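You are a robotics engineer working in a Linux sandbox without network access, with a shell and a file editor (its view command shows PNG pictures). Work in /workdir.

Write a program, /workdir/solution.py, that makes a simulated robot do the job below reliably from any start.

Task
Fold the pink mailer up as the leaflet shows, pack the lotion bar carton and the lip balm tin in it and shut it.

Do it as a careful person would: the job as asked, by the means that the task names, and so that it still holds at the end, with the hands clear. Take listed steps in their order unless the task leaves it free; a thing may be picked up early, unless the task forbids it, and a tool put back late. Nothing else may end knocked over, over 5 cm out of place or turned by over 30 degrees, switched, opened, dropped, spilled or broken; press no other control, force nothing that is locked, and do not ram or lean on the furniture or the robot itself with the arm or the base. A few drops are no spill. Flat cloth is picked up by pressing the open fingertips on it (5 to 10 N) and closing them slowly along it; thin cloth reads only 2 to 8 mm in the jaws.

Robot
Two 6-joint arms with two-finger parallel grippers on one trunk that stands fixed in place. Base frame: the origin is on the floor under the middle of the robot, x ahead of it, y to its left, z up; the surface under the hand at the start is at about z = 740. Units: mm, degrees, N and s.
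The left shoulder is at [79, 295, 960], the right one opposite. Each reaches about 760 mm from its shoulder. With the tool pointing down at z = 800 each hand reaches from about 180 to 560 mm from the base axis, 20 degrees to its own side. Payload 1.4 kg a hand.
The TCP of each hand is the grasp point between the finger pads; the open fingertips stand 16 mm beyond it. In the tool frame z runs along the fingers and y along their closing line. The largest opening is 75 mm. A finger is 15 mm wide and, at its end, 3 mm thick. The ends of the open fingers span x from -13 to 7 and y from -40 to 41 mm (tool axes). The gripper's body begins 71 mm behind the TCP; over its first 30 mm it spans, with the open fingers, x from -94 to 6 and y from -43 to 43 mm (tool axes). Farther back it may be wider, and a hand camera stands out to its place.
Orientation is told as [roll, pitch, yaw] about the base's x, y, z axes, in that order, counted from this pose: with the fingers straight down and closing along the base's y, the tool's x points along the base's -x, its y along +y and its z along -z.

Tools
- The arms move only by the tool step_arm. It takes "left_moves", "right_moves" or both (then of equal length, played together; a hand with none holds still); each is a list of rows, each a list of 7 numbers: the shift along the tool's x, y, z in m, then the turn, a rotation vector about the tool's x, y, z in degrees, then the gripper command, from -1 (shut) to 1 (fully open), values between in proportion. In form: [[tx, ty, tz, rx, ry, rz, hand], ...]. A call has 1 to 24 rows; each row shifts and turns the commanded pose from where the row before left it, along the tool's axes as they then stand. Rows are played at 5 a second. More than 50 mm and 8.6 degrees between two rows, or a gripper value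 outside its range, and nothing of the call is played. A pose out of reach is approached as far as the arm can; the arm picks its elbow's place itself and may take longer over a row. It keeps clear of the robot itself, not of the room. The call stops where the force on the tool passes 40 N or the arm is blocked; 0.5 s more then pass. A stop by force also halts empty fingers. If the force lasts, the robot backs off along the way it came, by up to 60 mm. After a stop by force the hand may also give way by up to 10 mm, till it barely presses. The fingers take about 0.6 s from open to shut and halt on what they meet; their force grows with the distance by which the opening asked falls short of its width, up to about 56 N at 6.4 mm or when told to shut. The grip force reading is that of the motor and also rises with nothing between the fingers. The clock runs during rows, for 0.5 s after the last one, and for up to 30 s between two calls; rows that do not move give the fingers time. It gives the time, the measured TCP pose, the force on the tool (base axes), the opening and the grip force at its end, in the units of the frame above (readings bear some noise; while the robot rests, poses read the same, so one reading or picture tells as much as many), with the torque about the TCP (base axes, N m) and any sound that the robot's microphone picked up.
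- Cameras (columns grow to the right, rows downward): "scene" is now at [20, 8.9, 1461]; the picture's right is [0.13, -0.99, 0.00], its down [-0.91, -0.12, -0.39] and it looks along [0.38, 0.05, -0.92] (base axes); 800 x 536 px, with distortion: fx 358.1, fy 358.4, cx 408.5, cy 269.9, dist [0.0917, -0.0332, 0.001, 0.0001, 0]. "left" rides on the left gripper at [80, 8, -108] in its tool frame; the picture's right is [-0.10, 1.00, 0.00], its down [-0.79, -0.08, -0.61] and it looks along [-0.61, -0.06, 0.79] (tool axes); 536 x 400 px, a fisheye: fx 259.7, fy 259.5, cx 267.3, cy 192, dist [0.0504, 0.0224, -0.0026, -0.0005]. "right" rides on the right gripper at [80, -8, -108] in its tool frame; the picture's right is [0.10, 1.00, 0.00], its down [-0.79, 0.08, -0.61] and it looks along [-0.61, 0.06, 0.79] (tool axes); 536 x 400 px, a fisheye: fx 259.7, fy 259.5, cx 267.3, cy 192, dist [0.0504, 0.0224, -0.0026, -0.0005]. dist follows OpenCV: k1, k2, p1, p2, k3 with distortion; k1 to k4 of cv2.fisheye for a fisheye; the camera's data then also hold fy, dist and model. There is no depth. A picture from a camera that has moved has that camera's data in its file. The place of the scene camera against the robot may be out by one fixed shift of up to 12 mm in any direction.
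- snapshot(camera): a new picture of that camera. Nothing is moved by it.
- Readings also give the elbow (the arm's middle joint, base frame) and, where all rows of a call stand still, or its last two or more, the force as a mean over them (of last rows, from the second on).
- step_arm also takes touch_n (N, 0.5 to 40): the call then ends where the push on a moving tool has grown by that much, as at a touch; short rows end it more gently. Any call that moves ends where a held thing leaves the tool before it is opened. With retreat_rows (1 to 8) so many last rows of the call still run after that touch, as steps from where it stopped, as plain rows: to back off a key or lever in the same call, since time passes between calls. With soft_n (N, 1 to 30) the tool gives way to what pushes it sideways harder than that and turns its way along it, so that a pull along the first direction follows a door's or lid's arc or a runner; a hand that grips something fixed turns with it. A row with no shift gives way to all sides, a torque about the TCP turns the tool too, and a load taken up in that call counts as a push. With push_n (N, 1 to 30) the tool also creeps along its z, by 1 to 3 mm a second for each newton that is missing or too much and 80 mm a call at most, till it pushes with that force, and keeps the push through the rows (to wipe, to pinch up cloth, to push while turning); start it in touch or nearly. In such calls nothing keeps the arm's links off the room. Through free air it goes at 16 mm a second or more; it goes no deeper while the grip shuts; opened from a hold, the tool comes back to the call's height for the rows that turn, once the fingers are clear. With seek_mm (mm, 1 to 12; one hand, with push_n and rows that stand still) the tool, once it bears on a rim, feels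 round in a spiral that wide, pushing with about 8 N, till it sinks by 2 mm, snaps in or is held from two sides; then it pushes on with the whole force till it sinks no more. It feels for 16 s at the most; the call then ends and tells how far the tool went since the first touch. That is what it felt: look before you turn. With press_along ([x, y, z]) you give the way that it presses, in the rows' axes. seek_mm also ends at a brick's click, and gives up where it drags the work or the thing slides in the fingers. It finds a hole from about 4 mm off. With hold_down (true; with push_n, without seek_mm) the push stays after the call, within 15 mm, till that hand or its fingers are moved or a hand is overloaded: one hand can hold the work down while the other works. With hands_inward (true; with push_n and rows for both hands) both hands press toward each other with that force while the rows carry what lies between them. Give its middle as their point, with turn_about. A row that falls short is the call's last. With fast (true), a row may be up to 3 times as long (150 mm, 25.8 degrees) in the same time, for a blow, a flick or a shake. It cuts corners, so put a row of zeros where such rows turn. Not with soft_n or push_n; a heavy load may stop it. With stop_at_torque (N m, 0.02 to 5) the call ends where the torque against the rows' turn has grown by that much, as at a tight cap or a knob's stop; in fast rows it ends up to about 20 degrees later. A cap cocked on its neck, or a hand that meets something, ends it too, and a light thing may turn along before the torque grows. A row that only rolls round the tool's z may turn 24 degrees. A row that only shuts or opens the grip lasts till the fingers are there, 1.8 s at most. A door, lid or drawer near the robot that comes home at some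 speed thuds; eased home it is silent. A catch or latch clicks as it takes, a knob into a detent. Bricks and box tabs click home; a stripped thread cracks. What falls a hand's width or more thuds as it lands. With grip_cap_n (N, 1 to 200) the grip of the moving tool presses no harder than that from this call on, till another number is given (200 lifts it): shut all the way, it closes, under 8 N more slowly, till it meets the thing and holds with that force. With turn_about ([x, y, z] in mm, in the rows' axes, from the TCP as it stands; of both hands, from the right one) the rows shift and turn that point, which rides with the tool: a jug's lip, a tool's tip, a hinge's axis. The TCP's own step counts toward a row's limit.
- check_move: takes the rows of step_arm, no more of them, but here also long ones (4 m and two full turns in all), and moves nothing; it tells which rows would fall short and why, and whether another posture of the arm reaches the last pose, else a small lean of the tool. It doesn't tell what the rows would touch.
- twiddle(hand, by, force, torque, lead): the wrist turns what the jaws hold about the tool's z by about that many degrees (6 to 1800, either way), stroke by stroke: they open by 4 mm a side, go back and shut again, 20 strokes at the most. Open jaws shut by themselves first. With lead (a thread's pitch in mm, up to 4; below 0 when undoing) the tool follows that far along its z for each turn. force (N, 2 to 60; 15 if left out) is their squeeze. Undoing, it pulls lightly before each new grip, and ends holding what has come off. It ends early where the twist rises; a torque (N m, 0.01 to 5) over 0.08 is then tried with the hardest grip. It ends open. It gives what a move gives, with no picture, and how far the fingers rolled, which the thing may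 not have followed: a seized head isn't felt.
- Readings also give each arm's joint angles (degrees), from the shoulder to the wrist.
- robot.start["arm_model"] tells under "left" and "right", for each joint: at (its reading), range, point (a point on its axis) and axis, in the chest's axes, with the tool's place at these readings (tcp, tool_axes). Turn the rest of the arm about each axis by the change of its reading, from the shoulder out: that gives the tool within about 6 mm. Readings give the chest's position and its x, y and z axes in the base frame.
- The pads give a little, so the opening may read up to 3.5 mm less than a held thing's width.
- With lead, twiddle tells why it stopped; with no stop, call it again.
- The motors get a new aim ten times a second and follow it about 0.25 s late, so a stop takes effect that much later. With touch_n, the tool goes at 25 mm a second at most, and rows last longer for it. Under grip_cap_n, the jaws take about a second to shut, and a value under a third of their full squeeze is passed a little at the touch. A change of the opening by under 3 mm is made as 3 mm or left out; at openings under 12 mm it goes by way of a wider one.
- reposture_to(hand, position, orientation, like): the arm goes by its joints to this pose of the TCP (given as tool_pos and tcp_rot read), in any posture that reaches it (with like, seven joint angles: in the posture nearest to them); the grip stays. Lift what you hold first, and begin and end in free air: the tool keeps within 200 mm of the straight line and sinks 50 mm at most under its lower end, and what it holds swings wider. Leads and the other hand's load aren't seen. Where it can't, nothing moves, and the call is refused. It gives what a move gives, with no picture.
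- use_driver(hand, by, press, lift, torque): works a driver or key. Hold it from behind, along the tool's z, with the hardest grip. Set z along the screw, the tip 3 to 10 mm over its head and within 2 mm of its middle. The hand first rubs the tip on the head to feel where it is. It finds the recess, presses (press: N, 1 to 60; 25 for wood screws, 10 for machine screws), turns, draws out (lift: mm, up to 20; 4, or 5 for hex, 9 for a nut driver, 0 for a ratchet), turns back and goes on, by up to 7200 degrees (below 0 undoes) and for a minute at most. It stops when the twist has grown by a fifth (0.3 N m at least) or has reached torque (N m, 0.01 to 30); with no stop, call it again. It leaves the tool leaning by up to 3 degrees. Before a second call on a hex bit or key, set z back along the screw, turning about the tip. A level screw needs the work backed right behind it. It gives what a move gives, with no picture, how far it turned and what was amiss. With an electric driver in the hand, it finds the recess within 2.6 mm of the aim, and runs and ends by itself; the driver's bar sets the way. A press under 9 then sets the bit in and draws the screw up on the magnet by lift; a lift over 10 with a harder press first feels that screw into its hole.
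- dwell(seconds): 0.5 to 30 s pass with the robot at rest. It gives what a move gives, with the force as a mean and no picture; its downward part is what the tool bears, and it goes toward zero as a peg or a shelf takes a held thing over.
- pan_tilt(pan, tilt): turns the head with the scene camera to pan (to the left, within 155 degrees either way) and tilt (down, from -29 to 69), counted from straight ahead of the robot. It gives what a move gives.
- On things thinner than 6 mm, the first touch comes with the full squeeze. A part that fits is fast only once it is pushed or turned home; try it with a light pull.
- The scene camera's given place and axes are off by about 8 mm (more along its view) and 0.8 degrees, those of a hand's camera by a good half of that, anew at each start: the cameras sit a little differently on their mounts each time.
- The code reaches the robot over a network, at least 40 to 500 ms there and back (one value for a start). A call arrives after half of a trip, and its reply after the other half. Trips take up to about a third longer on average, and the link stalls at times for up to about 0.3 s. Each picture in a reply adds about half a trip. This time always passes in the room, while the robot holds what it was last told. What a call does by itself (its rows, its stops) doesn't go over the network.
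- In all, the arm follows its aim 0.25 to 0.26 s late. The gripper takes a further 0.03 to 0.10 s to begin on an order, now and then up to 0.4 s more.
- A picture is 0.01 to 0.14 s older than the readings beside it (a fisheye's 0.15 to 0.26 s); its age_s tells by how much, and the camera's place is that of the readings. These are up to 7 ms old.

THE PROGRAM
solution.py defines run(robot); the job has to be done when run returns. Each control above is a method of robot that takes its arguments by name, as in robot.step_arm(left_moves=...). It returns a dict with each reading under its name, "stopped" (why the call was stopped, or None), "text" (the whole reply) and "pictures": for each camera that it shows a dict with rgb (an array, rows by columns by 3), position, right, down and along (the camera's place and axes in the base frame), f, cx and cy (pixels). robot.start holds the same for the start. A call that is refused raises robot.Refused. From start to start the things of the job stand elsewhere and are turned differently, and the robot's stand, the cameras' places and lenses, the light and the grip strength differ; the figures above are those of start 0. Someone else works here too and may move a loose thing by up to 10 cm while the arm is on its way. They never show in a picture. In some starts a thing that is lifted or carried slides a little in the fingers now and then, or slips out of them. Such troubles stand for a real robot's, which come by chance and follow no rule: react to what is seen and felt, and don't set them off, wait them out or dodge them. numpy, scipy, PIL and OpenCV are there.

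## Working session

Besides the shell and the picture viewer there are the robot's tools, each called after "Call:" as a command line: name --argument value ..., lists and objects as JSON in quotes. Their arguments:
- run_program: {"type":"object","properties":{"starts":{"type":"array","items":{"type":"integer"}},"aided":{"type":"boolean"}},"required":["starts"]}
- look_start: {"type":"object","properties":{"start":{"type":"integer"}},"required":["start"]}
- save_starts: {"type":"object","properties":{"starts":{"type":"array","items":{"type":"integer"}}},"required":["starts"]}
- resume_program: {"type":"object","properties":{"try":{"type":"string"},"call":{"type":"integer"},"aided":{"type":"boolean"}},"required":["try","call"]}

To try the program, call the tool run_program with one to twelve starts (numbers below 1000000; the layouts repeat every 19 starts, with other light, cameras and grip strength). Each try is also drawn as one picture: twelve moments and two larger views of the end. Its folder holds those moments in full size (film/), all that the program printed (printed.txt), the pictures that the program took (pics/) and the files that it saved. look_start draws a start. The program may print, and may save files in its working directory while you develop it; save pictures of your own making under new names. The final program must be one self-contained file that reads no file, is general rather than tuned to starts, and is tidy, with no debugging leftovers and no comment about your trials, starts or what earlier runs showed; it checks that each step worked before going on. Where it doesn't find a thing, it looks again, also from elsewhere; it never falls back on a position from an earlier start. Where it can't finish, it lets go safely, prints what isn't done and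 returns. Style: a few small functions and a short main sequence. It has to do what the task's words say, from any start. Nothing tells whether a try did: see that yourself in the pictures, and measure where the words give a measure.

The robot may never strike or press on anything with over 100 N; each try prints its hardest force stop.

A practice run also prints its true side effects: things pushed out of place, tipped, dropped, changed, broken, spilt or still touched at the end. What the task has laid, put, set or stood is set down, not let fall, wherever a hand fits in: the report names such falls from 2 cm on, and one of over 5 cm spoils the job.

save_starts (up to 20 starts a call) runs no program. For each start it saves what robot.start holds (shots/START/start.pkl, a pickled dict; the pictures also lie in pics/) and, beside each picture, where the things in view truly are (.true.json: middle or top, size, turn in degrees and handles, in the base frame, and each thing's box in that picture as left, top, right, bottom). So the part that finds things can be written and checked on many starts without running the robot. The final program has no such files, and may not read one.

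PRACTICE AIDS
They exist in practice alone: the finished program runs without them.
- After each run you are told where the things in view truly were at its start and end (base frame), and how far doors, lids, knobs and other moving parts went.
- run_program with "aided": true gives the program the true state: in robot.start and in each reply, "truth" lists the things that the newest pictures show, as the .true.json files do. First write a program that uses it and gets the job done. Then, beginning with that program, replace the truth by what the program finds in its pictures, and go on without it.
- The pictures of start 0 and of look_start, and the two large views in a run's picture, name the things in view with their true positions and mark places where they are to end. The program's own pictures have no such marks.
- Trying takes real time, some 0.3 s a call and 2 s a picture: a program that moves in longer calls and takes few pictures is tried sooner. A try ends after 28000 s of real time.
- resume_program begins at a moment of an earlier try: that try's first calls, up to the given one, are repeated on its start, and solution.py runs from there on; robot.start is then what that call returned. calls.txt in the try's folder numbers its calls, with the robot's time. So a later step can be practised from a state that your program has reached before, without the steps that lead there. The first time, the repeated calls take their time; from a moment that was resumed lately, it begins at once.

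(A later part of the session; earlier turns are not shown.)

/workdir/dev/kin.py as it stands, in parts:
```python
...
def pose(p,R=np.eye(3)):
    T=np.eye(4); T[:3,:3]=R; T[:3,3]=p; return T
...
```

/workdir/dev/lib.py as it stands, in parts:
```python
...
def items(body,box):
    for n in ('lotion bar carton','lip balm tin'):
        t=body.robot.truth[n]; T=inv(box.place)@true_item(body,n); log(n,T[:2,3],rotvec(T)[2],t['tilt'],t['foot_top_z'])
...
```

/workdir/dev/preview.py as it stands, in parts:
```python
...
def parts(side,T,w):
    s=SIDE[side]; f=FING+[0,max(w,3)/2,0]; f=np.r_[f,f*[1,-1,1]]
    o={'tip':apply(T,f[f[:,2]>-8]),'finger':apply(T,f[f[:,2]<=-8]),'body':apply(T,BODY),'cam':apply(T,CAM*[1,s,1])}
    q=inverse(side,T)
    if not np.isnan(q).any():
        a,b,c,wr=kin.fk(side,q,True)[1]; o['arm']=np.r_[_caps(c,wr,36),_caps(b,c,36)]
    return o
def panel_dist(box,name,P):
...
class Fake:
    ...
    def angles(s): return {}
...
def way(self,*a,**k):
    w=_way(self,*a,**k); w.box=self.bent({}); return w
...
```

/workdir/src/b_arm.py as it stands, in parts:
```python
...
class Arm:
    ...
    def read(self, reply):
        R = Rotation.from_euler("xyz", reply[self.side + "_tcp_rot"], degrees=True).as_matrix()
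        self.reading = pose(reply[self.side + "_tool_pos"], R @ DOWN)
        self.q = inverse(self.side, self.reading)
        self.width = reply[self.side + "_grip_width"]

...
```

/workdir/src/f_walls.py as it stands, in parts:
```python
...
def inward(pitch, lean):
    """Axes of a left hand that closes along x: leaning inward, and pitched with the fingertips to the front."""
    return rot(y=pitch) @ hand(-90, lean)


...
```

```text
truly, at the end (base frame, mm): pink mailer middle [399.0, 5.0, 742.0], turned -90.0 degrees; lotion bar carton middle [458.0, 422.0, 749.0], turned -90.0 degrees; pink mailer inside top [403.0, 5.0, 743.0], turned -90.0 degrees; lip balm tin middle [416.0, -305.0, 748.0], turned -99.0 degrees; pink mailer right front ear middle [352.0, -101.0, 771.0], turned to 16.0 degrees (shut 90.0, open 0.0); pink mailer front wall middle [347.0, 6.0, 772.0], turned to 87.6 degrees (shut 90.0, open 0.0); pink mailer left lid wing middle [458.0, 104.0, 852.0], turned to 0.9 degrees (shut 90.0, open 0.0); pink mailer left back ear middle [430.0, 92.0, 771.0], turned to 86.2 degrees (shut 90.0, open 0.0); pink mailer left front ear middle [352.0, 113.0, 771.0], turned to 12.6 degrees (shut 90.0, open 0.0); pink mailer right back ear middle [429.0, -79.0, 771.0], turned to 92.0 degrees (shut 90.0, open 0.0); pink mailer right outer wall middle [399.0, -114.0, 742.0], turned to 0.8 degrees (shut 90.0, open 0.0); pink mailer lid middle [457.0, 5.0, 852.0], turned to -3.4 degrees (shut 90.0, open 0.0); pink mailer left outer wall middle [400.0, 124.0, 741.0], turned to -0.0 degrees (shut 90.0, open 0.0); pink mailer right wall top middle [398.0, -148.0, 743.0], turned to 1.0 degrees (shut 90.0, open 0.0); pink mailer back wall middle [452.0, 5.0, 772.0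], turned to 88.1 degrees (shut 90.0, open 0.0); pink mailer left wall top middle [400.0, 158.0, 743.0], turned to 24.0 degrees (shut 90.0, open 0.0)
truly, parts that move: pink mailer right inner wall turns from 90 (shut) to 0 (open) degrees: -0 at the start, -0 to 0.8 on the way, 0.8 at the end; pink mailer right wall top turns from 90 (shut) to 0 (open) degrees: -0 at the start, -0.4 to 1 on the way, 1 at the end; pink mailer right outer wall turns from 90 (shut) to 0 (open) degrees: -0 at the start, -0 to 3.5 on the way, 0.8 at the end; pink mailer right back ear turns from 90 (shut) to 0 (open) degrees: 0 at the start, -49.1 to 172 on the way, 92 at the end; pink mailer right front ear turns from 90 (shut) to 0 (open) degrees: -0 at the start, -20.2 to 36.2 on the way, 16 at the end; pink mailer right lid wing turns from 90 (shut) to 0 (open) degrees: 0 at the start, -1.5 to 9 on the way, -1.5 at the end; pink mailer left front ear turns from 90 (shut) to 0 (open) degrees: -0 at the start, -20.2 to 30.8 on the way, 12.6 at the end; pink mailer back wall turns from 90 (shut) to 0 (open) degrees: -0 at the start, -0 to 153.9 on the way, 88.1 at the end

start 31: the program ran to its end; ended at 517 s after 243 calls; force stops 0; side effects: mailer front is still touched; picture: runs/076_start31/film.png
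truly, at the start (base frame, mm): pink mailer middle [332.0, -109.0, 741.0], turned -82.0 degrees; lotion bar carton middle [442.0, 267.0, 749.0], turned -100.0 degrees; pink mailer inside top [336.0, -108.0, 743.0], turned -82.0 degrees; lip balm tin middle [446.0, -362.0, 748.0], turned -123.0 degrees; pink mailer right outer wall middle [348.0, -227.0, 741.0], turned to -0.0 degrees (shut 90.0, open 0.0); pink mailer right wall top middle [353.0, -260.0, 741.0], turned to -0.0 degrees (shut 90.0, open 0.0); pink mailer right front ear middle [267.0, -227.0, 741.0], turned to -0.0 degrees (shut 90.0, open 0.0); pink mailer right back ear middle [427.0, -204.0, 741.0], turned to 0.0 degrees (shut 90.0, open 0.0); pink mailer right inner wall middle [358.0, -293.0, 741.0], turned to -0.0 degrees (shut 90.0, open 0.0); pink mailer front wall middle [251.0, -120.0, 741.0], turned to 0.0 degrees (shut 90.0, open 0.0); pink mailer back wall middle [413.0, -97.0, 741.0], turned to -0.0 degrees (shut 90.0, open 0.0); pink mailer right lid wing middle [507.0, -184.0, 741.0], turned to 0.0 degrees (shut 90.0, open 0.0); pink mailer lid middle [492.0, -86.0, 741.0], turned to -0.0 degrees (shut 90.0, open 0.0); pink mailer left front ear middle [237.0, -14.0, 741.0], turned to -0.0 degrees (shut 90.0, open 0.0); pink mailer left outer wall middle [315.0, 9.0, 741.0], turned to -0.0 degrees (shut 90.0, open 0.0); pink mailer left back ear middle [396.0, 9.0, 741.0], turned to 0.0 degrees (shut 90.0, open 0.0)
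truly, at the end (base frame, mm): pink mailer middle [442.0, -10.0, 742.0], turned -93.0 degrees; lotion bar carton middle [457.0, 315.0, 749.0], turned -179.0 degrees; pink mailer inside top [446.0, -10.0, 743.0], turned -93.0 degrees; lip balm tin middle [459.0, -389.0, 748.0], turned -122.0 degrees; pink mailer right front ear middle [408.0, -93.0, 772.0], turned to 89.5 degrees (shut 90.0, open 0.0); pink mailer front wall middle [389.0, -7.0, 772.0], turned to 86.9 degrees (shut 90.0, open 0.0); pink mailer left lid wing middle [506.0, 87.0, 852.0], turned to -0.6 degrees (shut 90.0, open 0.0); pink mailer left back ear middle [476.0, 72.0, 771.0], turned to 93.2 degrees (shut 90.0, open 0.0); pink mailer left front ear middle [400.0, 99.0, 771.0], turned to 15.9 degrees (shut 90.0, open 0.0); pink mailer right back ear middle [469.0, -95.0, 771.0], turned to 92.5 degrees (shut 90.0, open 0.0); pink mailer right outer wall middle [437.0, -129.0, 742.0], turned to 0.8 degrees (shut 90.0, open 0.0); pink mailer left outer wall middle [448.0, 109.0, 742.0], turned to -0.0 degrees (shut 90.0, open 0.0); pink mailer lid middle [501.0, -12.0, 852.0], turned to -3.4 degrees (shut 90.0, open 0.0); pink mailer right wall top middle [435.0, -162.0, 743.0], turned to 1.1 degrees (shut 90.0, open 0.0); pink mailer left wall top middle [449.0, 143.0, 743.0], turned to 28.5 degrees (shut 90.0, open 0.0); pink mailer back wall middle [495.0, -12.0, 772.0], turned to 87.8 degrees (shut 90.0, open 0.0)
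truly, parts that move: pink mailer right outer wall turns from 90 (shut) to 0 (open) degrees: -0 at the start, -0 to 5.4 on the way, 0.8 at the end; pink mailer right wall top turns from 90 (shut) to 0 (open) degrees: -0 at the start, -0 to 1.1 on the way, 1.1 at the end; pink mailer right front ear turns from 90 (shut) to 0 (open) degrees: -0 at the start, -21.3 to 169.2 on the way, 89.5 at the end; pink mailer right back ear turns from 90 (shut) to 0 (open) degrees: 0 at the start, -45 to 172 on the way, 92.5 at the end; pink mailer right inner wall turns from 90 (shut) to 0 (open) degrees: -0 at the start, -0 to 0.8 on the way, 0.8 at the end; pink mailer front wall turns from 90 (shut) to 0 (open) degrees: 0 at the start, 0 to 146.3 on the way, 86.9 at the end; pink mailer back wall turns from 90 (shut) to 0 (open) degrees: -0 at the start, -0 to 152.8 on the way, 87.8 at the end; pink mailer right lid wing turns from 90 (shut) to 0 (open) degrees: 0 at the start, 0 to 1.3 on the way, 1.3 at the end

start 33: the program ran to its end; ended at 495 s after 252 calls; force stops 0; side effects: mailer front is still touched; picture: runs/076_start33/film.png
truly, at the start (base frame, mm): pink mailer middle [419.0, -83.0, 741.0], turned -67.0 degrees; lotion bar carton middle [443.0, 299.0, 749.0], turned -100.0 degrees; pink mailer inside top [423.0, -81.0, 743.0], turned -67.0 degrees; lip balm tin middle [470.0, -336.0, 748.0], turned -76.0 degrees; pink mailer left inner wall middle [347.0, 89.0, 741.0], turned to -0.0 degrees (shut 90.0, open 0.0); pink mailer left wall top middle [360.0, 58.0, 741.0], turned to -0.0 degrees (shut 90.0, open 0.0); pink mailer left outer wall middle [373.0, 27.0, 741.0], turned to -0.0 degrees (shut 90.0, open 0.0); pink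 mailer left front ear middle [303.0, -15.0, 741.0], turned to -0.0 degrees (shut 90.0, open 0.0); pink mailer left back ear middle [451.0, 48.0, 741.0], turned to 0.0 degrees (shut 90.0, open 0.0); pink mailer front wall middle [344.0, -114.0, 741.0], turned to 0.0 degrees (shut 90.0, open 0.0); pink mailer left lid wing middle [530.0, 72.0, 741.0], turned to 0.0 degrees (shut 90.0, open 0.0); pink mailer back wall middle [495.0, -51.0, 741.0], turned to -0.0 degrees (shut 90.0, open 0.0); pink mailer lid middle [569.0, -20.0, 741.0], turned to -0.0 degrees (shut 90.0, open 0.0); pink mailer right front ear middle [387.0, -213.0, 741.0], turned to -0.0 degrees (shut 90.0, open 0.0); pink mailer right outer wall middle [465.0, -192.0, 741.0], turned to -0.0 degrees (shut 90.0, open 0.0); pink mailer right back ear middle [535.0, -150.0, 741.0], turned to 0.0 degrees (shut 90.0, open 0.0)
truly, at the end (base frame, mm): pink mailer middle [431.0, -10.0, 742.0], turned -97.0 degrees; lotion bar carton middle [437.0, 325.0, 749.0], turned 180.0 degrees; pink mailer inside top [435.0, -10.0, 743.0], turned -97.0 degrees; lip balm tin middle [441.0, -393.0, 748.0], turned -77.0 degrees; pink mailer right front ear middle [390.0, -91.0, 772.0], turned to 87.2 degrees (shut 90.0, open 0.0); pink mailer front wall middle [378.0, -3.0, 772.0], turned to 87.2 degrees (shut 90.0, open 0.0); pink mailer left lid wing middle [500.0, 81.0, 852.0], turned to -0.5 degrees (shut 90.0, open 0.0); pink mailer left back ear middle [471.0, 70.0, 771.0], turned to 92.2 degrees (shut 90.0, open 0.0); pink mailer left front ear middle [395.0, 103.0, 771.0], turned to 8.1 degrees (shut 90.0, open 0.0); pink mailer right back ear middle [450.0, -97.0, 771.0], turned to 91.7 degrees (shut 90.0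, open 0.0); pink mailer right outer wall middle [416.0, -128.0, 742.0], turned to 0.9 degrees (shut 90.0, open 0.0); pink mailer left outer wall middle [446.0, 108.0, 742.0], turned to -0.0 degrees (shut 90.0, open 0.0); pink mailer lid middle [487.0, -17.0, 852.0], turned to -3.1 degrees (shut 90.0, open 0.0); pink mailer right wall top middle [411.0, -161.0, 743.0], turned to 0.9 degrees (shut 90.0, open 0.0); pink mailer left wall top middle [450.0, 142.0, 743.0], turned to 25.4 degrees (shut 90.0, open 0.0); pink mailer back wall middle [483.0, -16.0, 772.0], turned to 88.4 degrees (shut 90.0, open 0.0)
truly, parts that move: pink mailer left inner wall turns from 90 (shut) to 0 (open) degrees: -0 at the start, -0.7 to 11.1 on the way, -0.7 at the end; pink mailer left wall top turns from 90 (shut) to 0 (open) degrees: -0 at the start, -0.5 to 25.4 on the way, 25.4 at the end; pink mailer left outer wall turns from 90 (shut) to 0 (open) degrees: -0 at the start, -0 to 3.3 on the way, -0 at the end; pink mailer left front ear turns from 90 (shut) to 0 (open) degrees: -0 at the start, -17.5 to 21 on the way, 8.1 at the end; pink mailer left back ear turns from 90 (shut) to 0 (open) degrees: 0 at the start, -48.7 to 172 on the way, 92.2 at the end; pink mailer front wall turns from 90 (shut) to 0 (open) degrees: 0 at the start, 0 to 144.7 on the way, 87.2 at the end; pink mailer left lid wing turns from 90 (shut) to 0 (open) degrees: 0 at the start, -0.6 to 9.9 on the way, -0.5 at the end; pink mailer back wall turns from 90 (shut) to 0 (open) degrees: -0 at the start, -0 to 153.4 on the way, 88.4 at the end

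start 34: the program ran to its end; ended at 431 s after 245 calls; force stops 0; side effects: mailer front is still touched; picture: runs/076_start34/film.png
truly, at the start (base frame, mm): pink mailer middle [343.0, 109.0, 741.0], turned -117.0 degrees; lotion bar carton middle [438.0, 383.0, 749.0], turned -123.0 degrees; pink mailer inside top [346.0, 107.0, 743.0], turned -117.0 degrees; lip balm tin middle [441.0, -247.0, 748.0], turned -92.0 degrees; pink mailer left front ear middle [319.0, 241.0, 741.0], turned to -0.0 degrees (shut 90.0, open 0.0); pink mailer left inner wall middle [426.0, 275.0, 741.0], turned to -0.0 degrees (shut 90.0, open 0.0); pink mailer right inner wall middle [259.0, -57.0, 741.0], turned to -0.0 degrees (shut 90.0, open 0.0); pink mailer left wall top middle [412.0, 245.0, 741.0], turned to -0.0 degrees (shut 90.0, open 0.0); pink mailer left outer wall middle [396.0, 215.0, 741.0], turned to -0.0 degrees (shut 90.0, open 0.0); pink mailer right wall top middle [274.0, -28.0, 741.0], turned to -0.0 degrees (shut 90.0, open 0.0); pink mailer right lid wing middle [443.0, -53.0, 741.0], turned to 0.0 degrees (shut 90.0, open 0.0)
truly, at the end (base frame, mm): pink mailer middle [449.0, -6.0, 742.0], turned -92.0 degrees; lotion bar carton middle [454.0, 419.0, 749.0], turned 179.0 degrees; pink mailer inside top [453.0, -6.0, 743.0], turned -92.0 degrees; lip balm tin middle [443.0, -324.0, 748.0], turned -92.0 degrees; pink mailer right front ear middle [400.0, -111.0, 771.0], turned to 17.4 degrees (shut 90.0, open 0.0); pink mailer front wall middle [396.0, -4.0, 772.0], turned to 87.3 degrees (shut 90.0, open 0.0); pink mailer left lid wing middle [507.0, 92.0, 852.0], turned to 1.3 degrees (shut 90.0, open 0.0);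 pink mailer left back ear middle [481.0, 78.0, 771.0], turned to 91.3 degrees (shut 90.0, open 0.0); pink mailer left front ear middle [402.0, 103.0, 771.0], turned to 7.8 degrees (shut 90.0, open 0.0); pink mailer right outer wall middle [445.0, -125.0, 742.0], turned to 0.9 degrees (shut 90.0, open 0.0); pink mailer right back ear middle [476.0, -96.0, 771.0], turned to 77.7 degrees (shut 90.0, open 0.0); pink mailer lid middle [505.0, -7.0, 852.0], turned to -3.2 degrees (shut 90.0, open 0.0); pink mailer left outer wall middle [453.0, 113.0, 742.0], turned to -0.0 degrees (shut 90.0, open 0.0); pink mailer right wall top middle [444.0, -158.0, 743.0], turned to 1.1 degrees (shut 90.0, open 0.0); pink mailer left wall top middle [454.0, 147.0, 743.0], turned to 23.6 degrees (shut 90.0, open 0.0); pink mailer back wall middle [501.0, -7.0, 772.0], turned to 89.3 degrees (shut 90.0, open 0.0)
truly, parts that move: pink mailer left front ear turns from 90 (shut) to 0 (open) degrees: -0 at the start, -22.2 to 23 on the way, 7.8 at the end; pink mailer left inner wall turns from 90 (shut) to 0 (open) degrees: -0 at the start, -0.8 to 12.1 on the way, -0.8 at the end; pink mailer right inner wall turns from 90 (shut) to 0 (open) degrees: -0 at the start, -0 to 0.9 on the way, 0.9 at the end; pink mailer left wall top turns from 90 (shut) to 0 (open) degrees: -0 at the start, -0 to 23.6 on the way, 23.6 at the end; pink mailer left outer wall turns from 90 (shut) to 0 (open) degrees: -0 at the start, -0.7 to 5.2 on the way, -0 at the end; pink mailer right wall top turns from 90 (shut) to 0 (open) degrees: -0 at the start, -0.5 to 1.1 on the way, 1.1 at the end; pink mailer right lid wing turns from 90 (shut) to 0 (open) degrees: 0 at the start, -1.1 to 9.7 on the way, -1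 at the end; pink mailer front wall turns from 90 (shut) to 0 (open) degrees: 0 at the start, 0 to 146.7 on the way, 87.3 at the end
```

```bash
cd /workdir; for s in 075_start22 076_start19 076_start20 076_start26 076_start27; do echo == $s; grep -E '^(front|back) ear|earhold' runs/$s/out.txt | grep -v MARK| sed -E 's/ [LR](o|t|i|w)=-?[0-9.]+//g; s/ (tuck|lid)=-?[0-9.]+//g; s/([0-9])\.[0-9]*/\1/g; s/  +/ /g' | cut -c1-130; done; tail -3 runs/076_start23/out.txt | cut -c1-250
```

```text
== 075_start22
leftearhold F=86 B=87 Lfe=-9 Rfe=-9 Rbe=-24 [406, 9, 741] -89 0
back ear start l [100 150 23] err [-1 0 -0] w 0 F=86 B=87 Lbe=-24 Rfe=-9 Rbe=-24 406 9 741 -89 0
back ear l [51 54 25] err [-1 0 1] w 0 F=86 B=75 Lfe=-9 Lbe=172 Rfe=-9 Rbe=-24 408 8 741 -90 0
front ear start l [-81 146 26] err [ 0 -3 1] w 0 F=86 B=75 Lfe=-9 Rfe=-9 Rbe=-24 408 8 741 -90 0
front ear l [-47 56 23] err [ 0 2 -1 ] w 0 F=70 B=75 Lfe=171 Lbe=92 Rfe=-9 Rbe=-24 408 8 741 -90 0
rightearhold F=70 B=75 Lfe=90 Lbe=92 Rfe=-9 [408, 8, 741] -90 0
back ear start r [ 109 -147 26 ] err [-2 2 1] w 0 F=70 B=75 Lfe=90 Lbe=92 Rbe=-24 408 8 741 -90 0
back ear r [ 55 -53 29] err [3 0 5] w 0 F=70 B=59 Lfe=90 Lbe=92 Rfe=-9 Rbe=172 408 8 741 -90 0
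front ear start r [ -95 -150 24] err [ 0 -0 -0] w 0 F=70 B=65 Lfe=90 Lbe=92 Rfe=-9 Rbe=92 408 8 741 -90 0
front ear r [-45 -58 25] err [ 2 -4 0] w 0 F=69 B=65 Lfe=90 Lbe=92 Rfe=160 Rbe=92 408 8 741 -90 0
== 076_start19
leftearhold F=82 B=83 Lfe=-7 Rfe=-7 Rbe=-23 [420, 5, 741] -89 0
back ear start l [102 148 22] err [-2 -1 -1] w 0 F=82 B=83 Lbe=-23 Rfe=-7 Rbe=-23 420 5 741 -89 0
back ear l [48 57 23] err [-3 3 -1] w 0 F=82 B=74 Lfe=-7 Lbe=172 Rfe=-7 Rbe=-23 421 4 741 -90 0
front ear start l [-86 150 21] err [-3 0 -3] w 0 F=82 B=74 Lfe=-7 Rfe=-7 Rbe=-23 421 4 741 -90 0
front ear l [-57 87 18] err [-9 33 -5] w 0 F=97 B=75 Lfe=23 Lbe=91 Rfe=-7 Rbe=-23 426 1 742 -93 0
rightearhold F=82 B=75 Lfe=10 Lbe=91 [428, 1, 741] -95 0
back ear start r [ 108 -151 21] err [-3 -1 -2] w 0 F=82 B=75 Lfe=10 Lbe=91 Rbe=-23 428 1 741 -95 0
back ear r [ 55 -52 30] err [3 1 5] w 0 F=82 B=60 Lfe=10 Lbe=91 Rfe=-7 Rbe=172 429 1 741 -94 0
front ear start r [ -85 -147 22] err [-1 2 -2 ] w 0 F=82 B=66 Lfe=10 Lbe=91 Rfe=-7 429 1 741 -94 0
front ear r [-46 -56 24 ] err [ 1 -2 -0] w 0 F=69 B=66 Lfe=10 Lbe=91 Rfe=166 Rbe=91 429 1 741 -94 0
== 076_start20
leftearhold F=84 B=81 Lfe=-7 Rfe=-7 Rbe=-22 [406, -7, 741] -90 0
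back ear start l [104 146 22] err [-1 -3 -1] w 0 F=84 B=81 Lbe=-22 Rfe=-7 Rbe=-22 406 -7 741 -90 0
back ear l [50 53 22] err [-1 -0 -1] w 0 F=84 B=74 Lfe=-7 Lbe=172 Rfe=-7 Rbe=-22 407 -9 741 -91 0
front ear start l [-81 149 24] err [ 0 -1 -0] w 0 F=84 B=74 Lfe=-7 Rfe=-7 Rbe=-22 407 -9 741 -91 0
front ear l [-60 89 17] err [-12 35 -7] w 0 F=97 B=74 Lfe=21 Lbe=91 Rfe=-7 Rbe=-22 410 -11 742 -93 0
rightearhold F=84 B=74 Lfe=7 Lbe=91 Rfe=-7 [415, -12, 741] -96 0
back ear start r [ 105 -147 21] err [-6 2 -2] w 0 F=84 B=74 Lfe=7 Lbe=91 Rbe=-22 415 -12 741 -96 0
back ear r [ 53 -57 26 ] err [ 1 -3 1] w 0 F=84 B=66 Lfe=7 Lbe=91 Rfe=-7 Rbe=147 420 -5 741 -93 0
front ear start r [ -83 -149 23] err [-1 0 -0] w 0 F=84 B=66 Lfe=7 Lbe=91 Rfe=-7 420 -5 741 -93 0
front ear r [-63 -86 16] err [-15 -32 -8] w 0 F=94 B=66 Lfe=7 Lbe=91 Rfe=18 Rbe=78 421 -3 741 -93 0
== 076_start26
leftearhold F=82 B=85 Lfe=-2 Rfe=-2 Rbe=-24 [384, 13, 741] -90 0
back ear start l [105 151 25] err [0 1 0] w 0 F=82 B=85 Lbe=-24 Rfe=-2 Rbe=-24 384 13 741 -90 0
back ear l [52 54 25] err [0 0 1] w 0 F=82 B=75 Lfe=-2 Lbe=168 Rfe=-2 Rbe=-24 386 12 741 -91 0
front ear start l [-82 151 24] err [-1 1 -0] w 0 F=82 B=75 Lfe=-2 Rfe=-2 Rbe=-24 386 12 741 -91 0
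front ear l [-66 91 17] err [-18 37 -7 ] w 0 F=95 B=75 Lfe=14 Lbe=88 Rfe=-2 Rbe=-24 387 10 741 -92 0
rightearhold F=82 B=75 Lfe=14 Lbe=88 Rfe=-2 [390, 10, 741] -94 0
back ear start r [ 107 -149 22] err [-5 0 -2 ] w 0 F=82 B=75 Lfe=14 Lbe=88 Rbe=-24 390 10 741 -94 0
back ear r [ 61 -53 33] err [9 0 9] w 0 F=82 B=83 Lfe=14 Lbe=88 Rfe=-2 Rbe=37 399 16 741 -87 0
front ear start r [ -82 -151 24] err [-1 -1 0] w 0 F=82 B=83 Lfe=14 Lbe=88 Rfe=-2 399 16 741 -87 0
front ear r [-57 -56 25] err [-9 -2 0] w 0 F=86 B=83 Lfe=14 Lbe=88 Rfe=9 Rbe=37 402 18 741 -85 0
== 076_start27
leftearhold F=82 B=85 Lfe=-6 Rfe=-6 Rbe=-23 [411, 9, 741] -90 0
back ear start l [103 150 25] err [0 0 1 ] w 0 F=82 B=85 Lbe=-23 Rfe=-6 Rbe=-23 411 9 741 -90 0
back ear l [55 54 28] err [3 0 4 ] w 0 F=82 B=74 Lfe=-6 Lbe=-21 Rfe=-6 Rbe=-23 413 7 741 -91 0
front ear start l [-82 149 25] err [ 0 -0 1] w 0 F=82 B=74 Lfe=-6 Rfe=-6 Rbe=-23 413 7 741 -91 0
front ear l [-45 57 23] err [ 2 3 -1] w 0 F=66 B=74 Lfe=165 Lbe=-21 Rfe=-6 Rbe=-23 413 7 741 -91 0
rightearhold F=66 B=74 Lfe=86 Lbe=-21 Rfe=-6 [413, 7, 741] -91 0
back ear start r [ 106 -152 20] err [-5 -2 -3] w 0 F=66 B=74 Lfe=86 Lbe=-21 Rbe=-23 413 7 741 -91 0
back ear r [ 50 -54 25] err [-1 -0 1] w 0 F=66 B=73 Lfe=86 Lbe=-21 Rfe=-6 Rbe=172 414 8 741 -91 0
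front ear start r [ -98 -151 22] err [-2 -1 -2 ] w 0 F=66 B=73 Lfe=86 Lbe=-21 Rfe=-6 414 8 741 -91 0
front ear r [-45 -57 23] err [ 2 -3 -1] w 0 F=68 B=73 Lfe=86 Lbe=-21 Rfe=165 Rbe=91 414 8 741 -91 0
  STOP stopped in row 9 (right hand): the arm was blocked (forearm on something outside); the commanded pose is now the measured one
File "b_arm.py", line 166, in move | self.play(aims + aims[-1:] * rest) | File "b_arm.py", line 149, in play | raise Failed("a move ended early: %s" % stop)
lib.Failed: a move ended early: stopped in row 9 (right hand): the arm was blocked (forearm on something outside); the commanded pose is now the measured one
```

```bash
cd /workdir; tail -8 runs/076_start23/out.txt | cut -c1-200; tail -4 runs/076_start23/calls.txt; ls runs/076_start23/film | tail -4
```

```text
  sweep 147 143 f 9.8 l [-96.3 -55.6  -5.6] err [-0.3 -0.6 -2.6] w 0.0 F=144.4 B=87.1 lid=-4.9 Lfe=-16.5 Lbe=-26.2 Rfe=-16.5 Rbe=-26.2 Rt=-0.5 Ri=0.5 Rw=1 427 -3 741 -91.0 0
F146 l [-17.1 -55.6  30.6] err [-1.1 -0.6  2.4] w 0.0 F=144.4 B=87.1 lid=-4.9 Lfe=-16.5 Lbe=-26.2 Rfe=-16.5 Rbe=-26.2 Rt=-0.5 Ri=0.5 Rw=1 427 -3 741 -91.0 0
F free l [-75.5 -59.9 118. ] err [ 4.1 -4.8  5.8] w 0.0 F=82.8 B=87.1 lid=-4.9 tuck=-1.4 Lfe=-3.9 Rfe=-3.9 Rbe=-26.2 Rt=-0.5 Ri=0.5 Rw=1 427 -3 742 -91.0 0
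front Lfe=-3.9 Lbe=-26.2 Rfe=-3.9 Rbe=-26.2 Rt=-0.5 Ri=0.5 Rw=1 [427.0, -3.0, 742.0] -91.0 0
MARK front call 154 t 276.1
  STOP stopped in row 9 (right hand): the arm was blocked (forearm on something outside); the commanded pose is now the measured one
File "b_arm.py", line 166, in move | self.play(aims + aims[-1:] * rest) | File "b_arm.py", line 149, in play | raise Failed("a move ended early: %s" % stop)
lib.Failed: a move ended early: stopped in row 9 (right hand): the arm was blocked (forearm on something outside); the commanded pose is now the measured one
152 276.3 s snapshot
153 276.7 s snapshot
154 277.1 s snapshot
155 279.9 s step_arm
08_171s.png
09_207s.png
10_247s.png
11_280s.png
```

View /workdir/runs/076_start23/film.png

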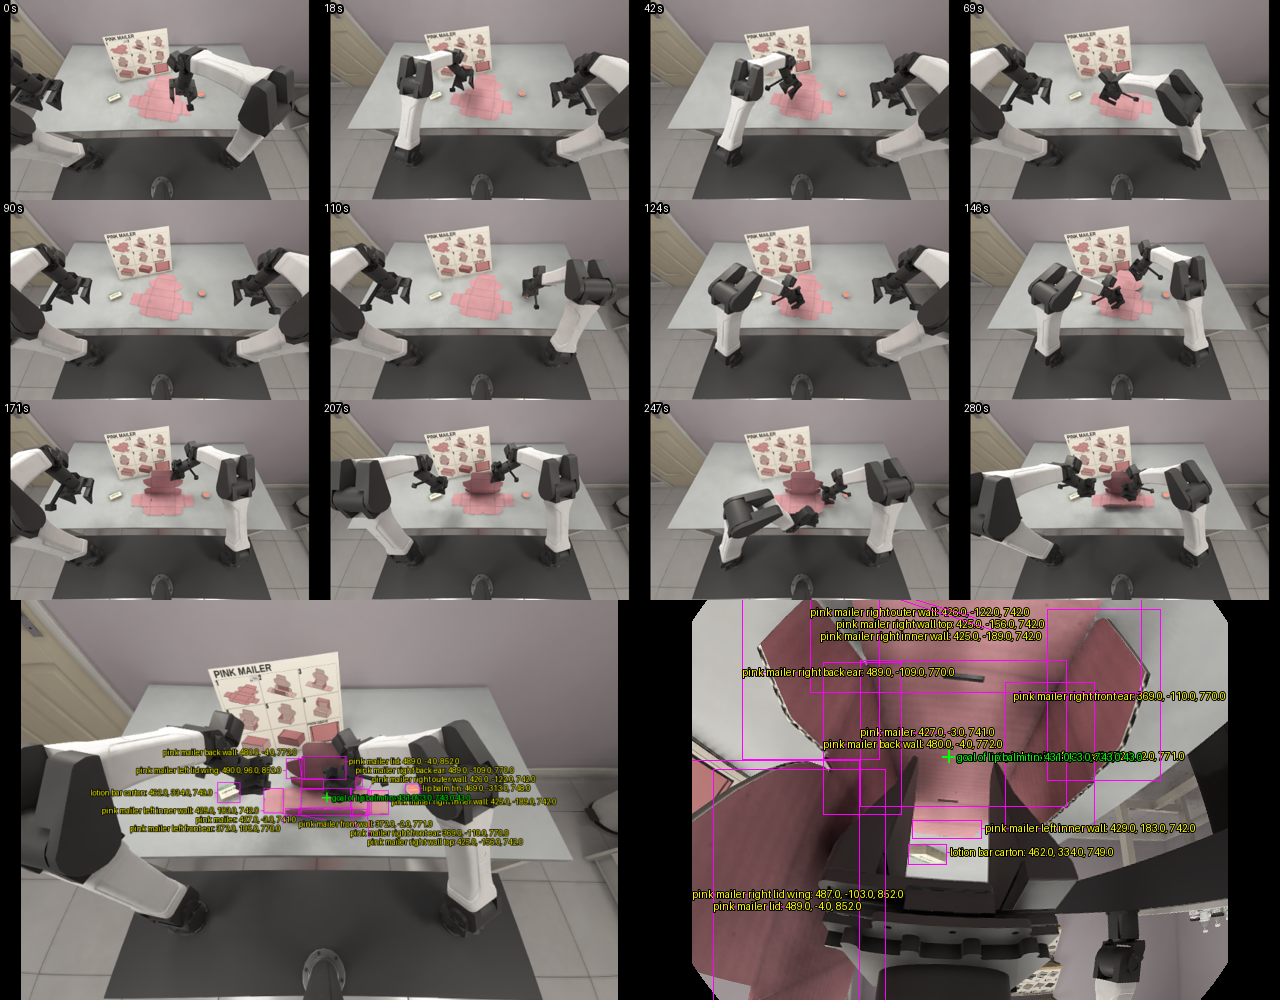

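```bash
cd /workdir; cat > /tmp/e4.py <<'E'
import sys; sys.path.insert(0,'/workdir/dev')
from preview import *
for f in sorted(glob.glob('runs/076*/front.pkl')):
    n,d,(box,_)=pickle.load(open(f,'rb'))
    o=[]
    for pitch in (0,-10):
      for side in ('right','left'):
        best=(99,)
        for z in (75,40,2):
            T=box.way(side,'base',(0,47,z),inward(pitch,26)).tip
            P=parts(side,T@pose(-TIP),44)
            best=min([best]+[(round(panel_dist(box,p,X)),k,p.split()[-1],z) for k,X in P.items() if k in('arm','body','cam') for p in ('lid','tuck',side+' wing')])
        o.append(best)
    print(f[5:16],box.angles['back'],box.angles['lid'],*o)
E
python3 /tmp/e4.py; sed -n 1,40p dev/kin.py
```

```text
076_start19 86.1 -4.9 (9, 'body', 'wing', 2) (9, 'body', 'wing', 2) (24, 'body', 'wing', 2) (24, 'body', 'wing', 2)
076_start20 85.0 -3.7 (10, 'body', 'wing', 2) (10, 'body', 'wing', 2) (25, 'body', 'wing', 2) (25, 'body', 'wing', 2)
076_start21 86.7 -4.8 (8, 'body', 'wing', 2) (8, 'body', 'wing', 2) (23, 'body', 'wing', 2) (23, 'body', 'wing', 2)
076_start23 87.1 -4.9 (7, 'body', 'wing', 2) (7, 'body', 'wing', 2) (22, 'body', 'wing', 2) (22, 'body', 'wing', 2)
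076_start24 89.2 -7.5 (5, 'body', 'wing', 2) (5, 'body', 'wing', 2) (20, 'body', 'wing', 2) (20, 'body', 'wing', 2)
076_start25 86.9 -5.0 (8, 'body', 'wing', 2) (8, 'body', 'wing', 2) (22, 'body', 'wing', 2) (23, 'body', 'wing', 2)
076_start26 88.5 -7.3 (6, 'body', 'wing', 2) (6, 'body', 'wing', 2) (21, 'body', 'wing', 2) (21, 'body', 'wing', 2)
076_start27 89.1 -7.0 (5, 'body', 'wing', 2) (5, 'body', 'wing', 2) (20, 'body', 'wing', 2) (20, 'body', 'wing', 2)
076_start28 87.4 -5.7 (7, 'body', 'wing', 2) (7, 'body', 'wing', 2) (22, 'body', 'wing', 2) (22, 'body', 'wing', 2)
076_start31 87.6 -5.6 (7, 'body', 'wing', 2) (7, 'body', 'wing', 2) (22, 'body', 'wing', 2) (22, 'body', 'wing', 2)
076_start33 87.7 -5.6 (7, 'body', 'wing', 2) (7, 'body', 'wing', 2) (22, 'body', 'wing', 2) (22, 'body', 'wing', 2)
076_start34 87.7 -7.1 (7, 'body', 'wing', 2) (7, 'body', 'wing', 2) (22, 'body', 'wing', 2) (22, 'body', 'wing', 2)
import numpy as np, cv2
from scipy.spatial.transform import Rotation as Rot
np.set_printoptions(precision=2,suppress=True,linewidth=170)
DOWN=np.diag([-1.,1.,-1.])
IDX=[0,1,3,4,5,6]
LIM=np.array([[-148,173],[-88,118],[2,175],[-88,88],[2,178],[-118,118.]])
SG={'left':-1,'right':1}
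inv=np.linalg.inv; norm=np.linalg.norm
def rotv(v): return cv2.Rodrigues(np.radians(np.asarray(v,float)))[0]
def logR(R): return Rot.from_matrix(R).as_rotvec(degrees=True)
def Rx(a): return rotv([a,0,0])
def Ry(a): return rotv([0,a,0])
def Rz(a): return rotv([0,0,a])
def pose(p,R=np.eye(3)):
    T=np.eye(4); T[:3,:3]=R; T[:3,3]=p; return T
def rpy(r): return Rot.from_euler('xyz',r,degrees=True).as_matrix()@DOWN
def to_rpy(R): return Rot.from_matrix(R[:3,:3]@DOWN).as_euler('xyz',degrees=True)
def read_pose(r,s): return pose(r[s+'_tool_pos'],rpy(r[s+'_tcp_rot']))
def read_q(r,s): return np.array(r[s+'_joint angles'])[IDX]
def tf(T,P): return np.asarray(P,float)@T[:3,:3].T+T[:3,3]
def fk(side,q,links=False):
    s=SG[side]; Y=Rz(s*q[0])
    a=np.array([60,-300*s,960.])+Y@[20,0,0]
    b=a+Y@Ry(q[1])@[0,0,264]
    c=b+Y@Ry(q[1]+q[2]-90)@[245,0,60]
    P=Y@Ry(q[1]+q[2]+q[3]-180)
    w=c+P@[0,0,-74]
    R=P@Rx(-s*(q[4]-90))@Rz(-s*q[5])@DOWN
    T=pose(w+R@[44,0,166.3],R)
    return (T,np.array([a,b,c,w])) if links else T
def ik(side,T):
    s=SG[side]; R=T[:3,:3]
    w=T[:3,3]-R@[44,0,166.3]-[60,-300*s,960]
    yaw=np.degrees(np.arctan2(w[1],w[0]))
    p,r,z=Rot.from_matrix(Rz(-yaw)@R@DOWN).as_euler('YXZ',degrees=True)
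    c=Rz(-yaw)@w-[20,0,0]-Ry(p)@[0,0,-74]
    L=np.hypot(245,60); d=norm(c)
    cs=(d*d-264**2-L*L)/(2*264*L)
    if abs(cs)>1: return np.full(6,np.nan)
    e=np.arccos(cs)
```

```bash
cd /workdir; cat > /tmp/d.sh <<'E'
#!/bin/bash
# d.sh 'runglob' 'line regex' 'keys regex' : one short line per run
for d in /workdir/runs/$1; do python3 - "$d" "$2" "$3" <<'P'
import sys,re
d,pat,keys=sys.argv[1:]; o=[]
L=open(d+'/out.txt').read().splitlines()
for l in L:
    if re.search(pat,l) and not l.startswith('MARK'):
        o.append(re.split(r' [lr] \[| \w+=',l)[0].strip()[:14]+' '+' '.join('%s%d'%(k,round(float(v))) for k,v in re.findall(r'(\w+)=(-?[\d.]+)',l) if re.fullmatch(keys,k)))
print(d.split('start')[1],' | '.join(o),('!! '+L[-1][-70:]) if re.search('Failed|Error',L[-1]) else '')
P
done
E
chmod +x /tmp/d.sh; /tmp/d.sh '076*' '^(F65|down . \[ ?[5-7]|carried . \[ ?[56]|before F|F free)' 'F|B|lid' | cut -c1-190
```

```text
19 F65 F55 B60 lid8 | down B86 lid-5 | carried B86 lid-5 | before F F22 B86 lid-5 | F free F83 B86 lid-5 !! lib.Failed: the left wall did not lock
20 F65 F53 B61 lid9 | down B85 lid-4 | carried B85 lid-4 | before F F22 B85 lid-4 | F free F85 B85 lid-4 !! lib.Failed: the left wall did not lock
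21 F65 F53 B62 lid8 | down B86 lid-5 | carried B87 lid-5 | before F F21 B87 lid-5 | F free F85 B87 lid-5 !! lib.Failed: the left wall did not lock
23 F65 F55 B60 lid8 | down B87 lid-5 | carried B87 lid-5 | before F F22 B87 lid-5 | F free F83 B87 lid-5 !! earm on something outside); the commanded pose is now the measured one
24 F65 F54 B63 lid5 | down B89 lid-7 | carried B89 lid-8 | before F F23 B89 lid-8 | F free F84 B89 lid-8 !! lib.Failed: the left wall did not lock
25 F65 F56 B59 lid7 | down B87 lid-5 | carried B87 lid-5 | before F F23 B87 lid-5 | F free F83 B87 lid-5 !! lib.Failed: the left wall did not lock
26 F65 F51 B61 lid5 | down B89 lid-7 | carried B89 lid-7 | before F F24 B88 lid-7 | F free F82 B88 lid-7 !! lib.Failed: the left wall did not lock
27 F65 F54 B61 lid7 | down B88 lid-6 | carried B89 lid-7 | before F F23 B89 lid-7 | F free F83 B89 lid-7 !! lib.Failed: the left wall did not lock
28 F65 F55 B61 lid7 | down B87 lid-6 | carried B87 lid-6 | before F F23 B87 lid-6 | F free F84 B87 lid-6 !! lib.Failed: the left wall did not lock
31 F65 F53 B62 lid7 | down B88 lid-6 | carried B88 lid-6 | before F F22 B88 lid-6 | F free F86 B88 lid-6 !! lib.Failed: the left wall did not lock
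33 F65 F53 B62 lid7 | down B87 lid-6 | carried B88 lid-6 | before F F23 B88 lid-6 | F free F84 B88 lid-6 !! lib.Failed: the left wall did not lock
34 F65 F55 B60 lid7 | down B88 lid-6 | carried B89 lid-7 | before F F22 B88 lid-7 | F free F84 B88 lid-7 !! lib.Failed: the left wall did not lock
```

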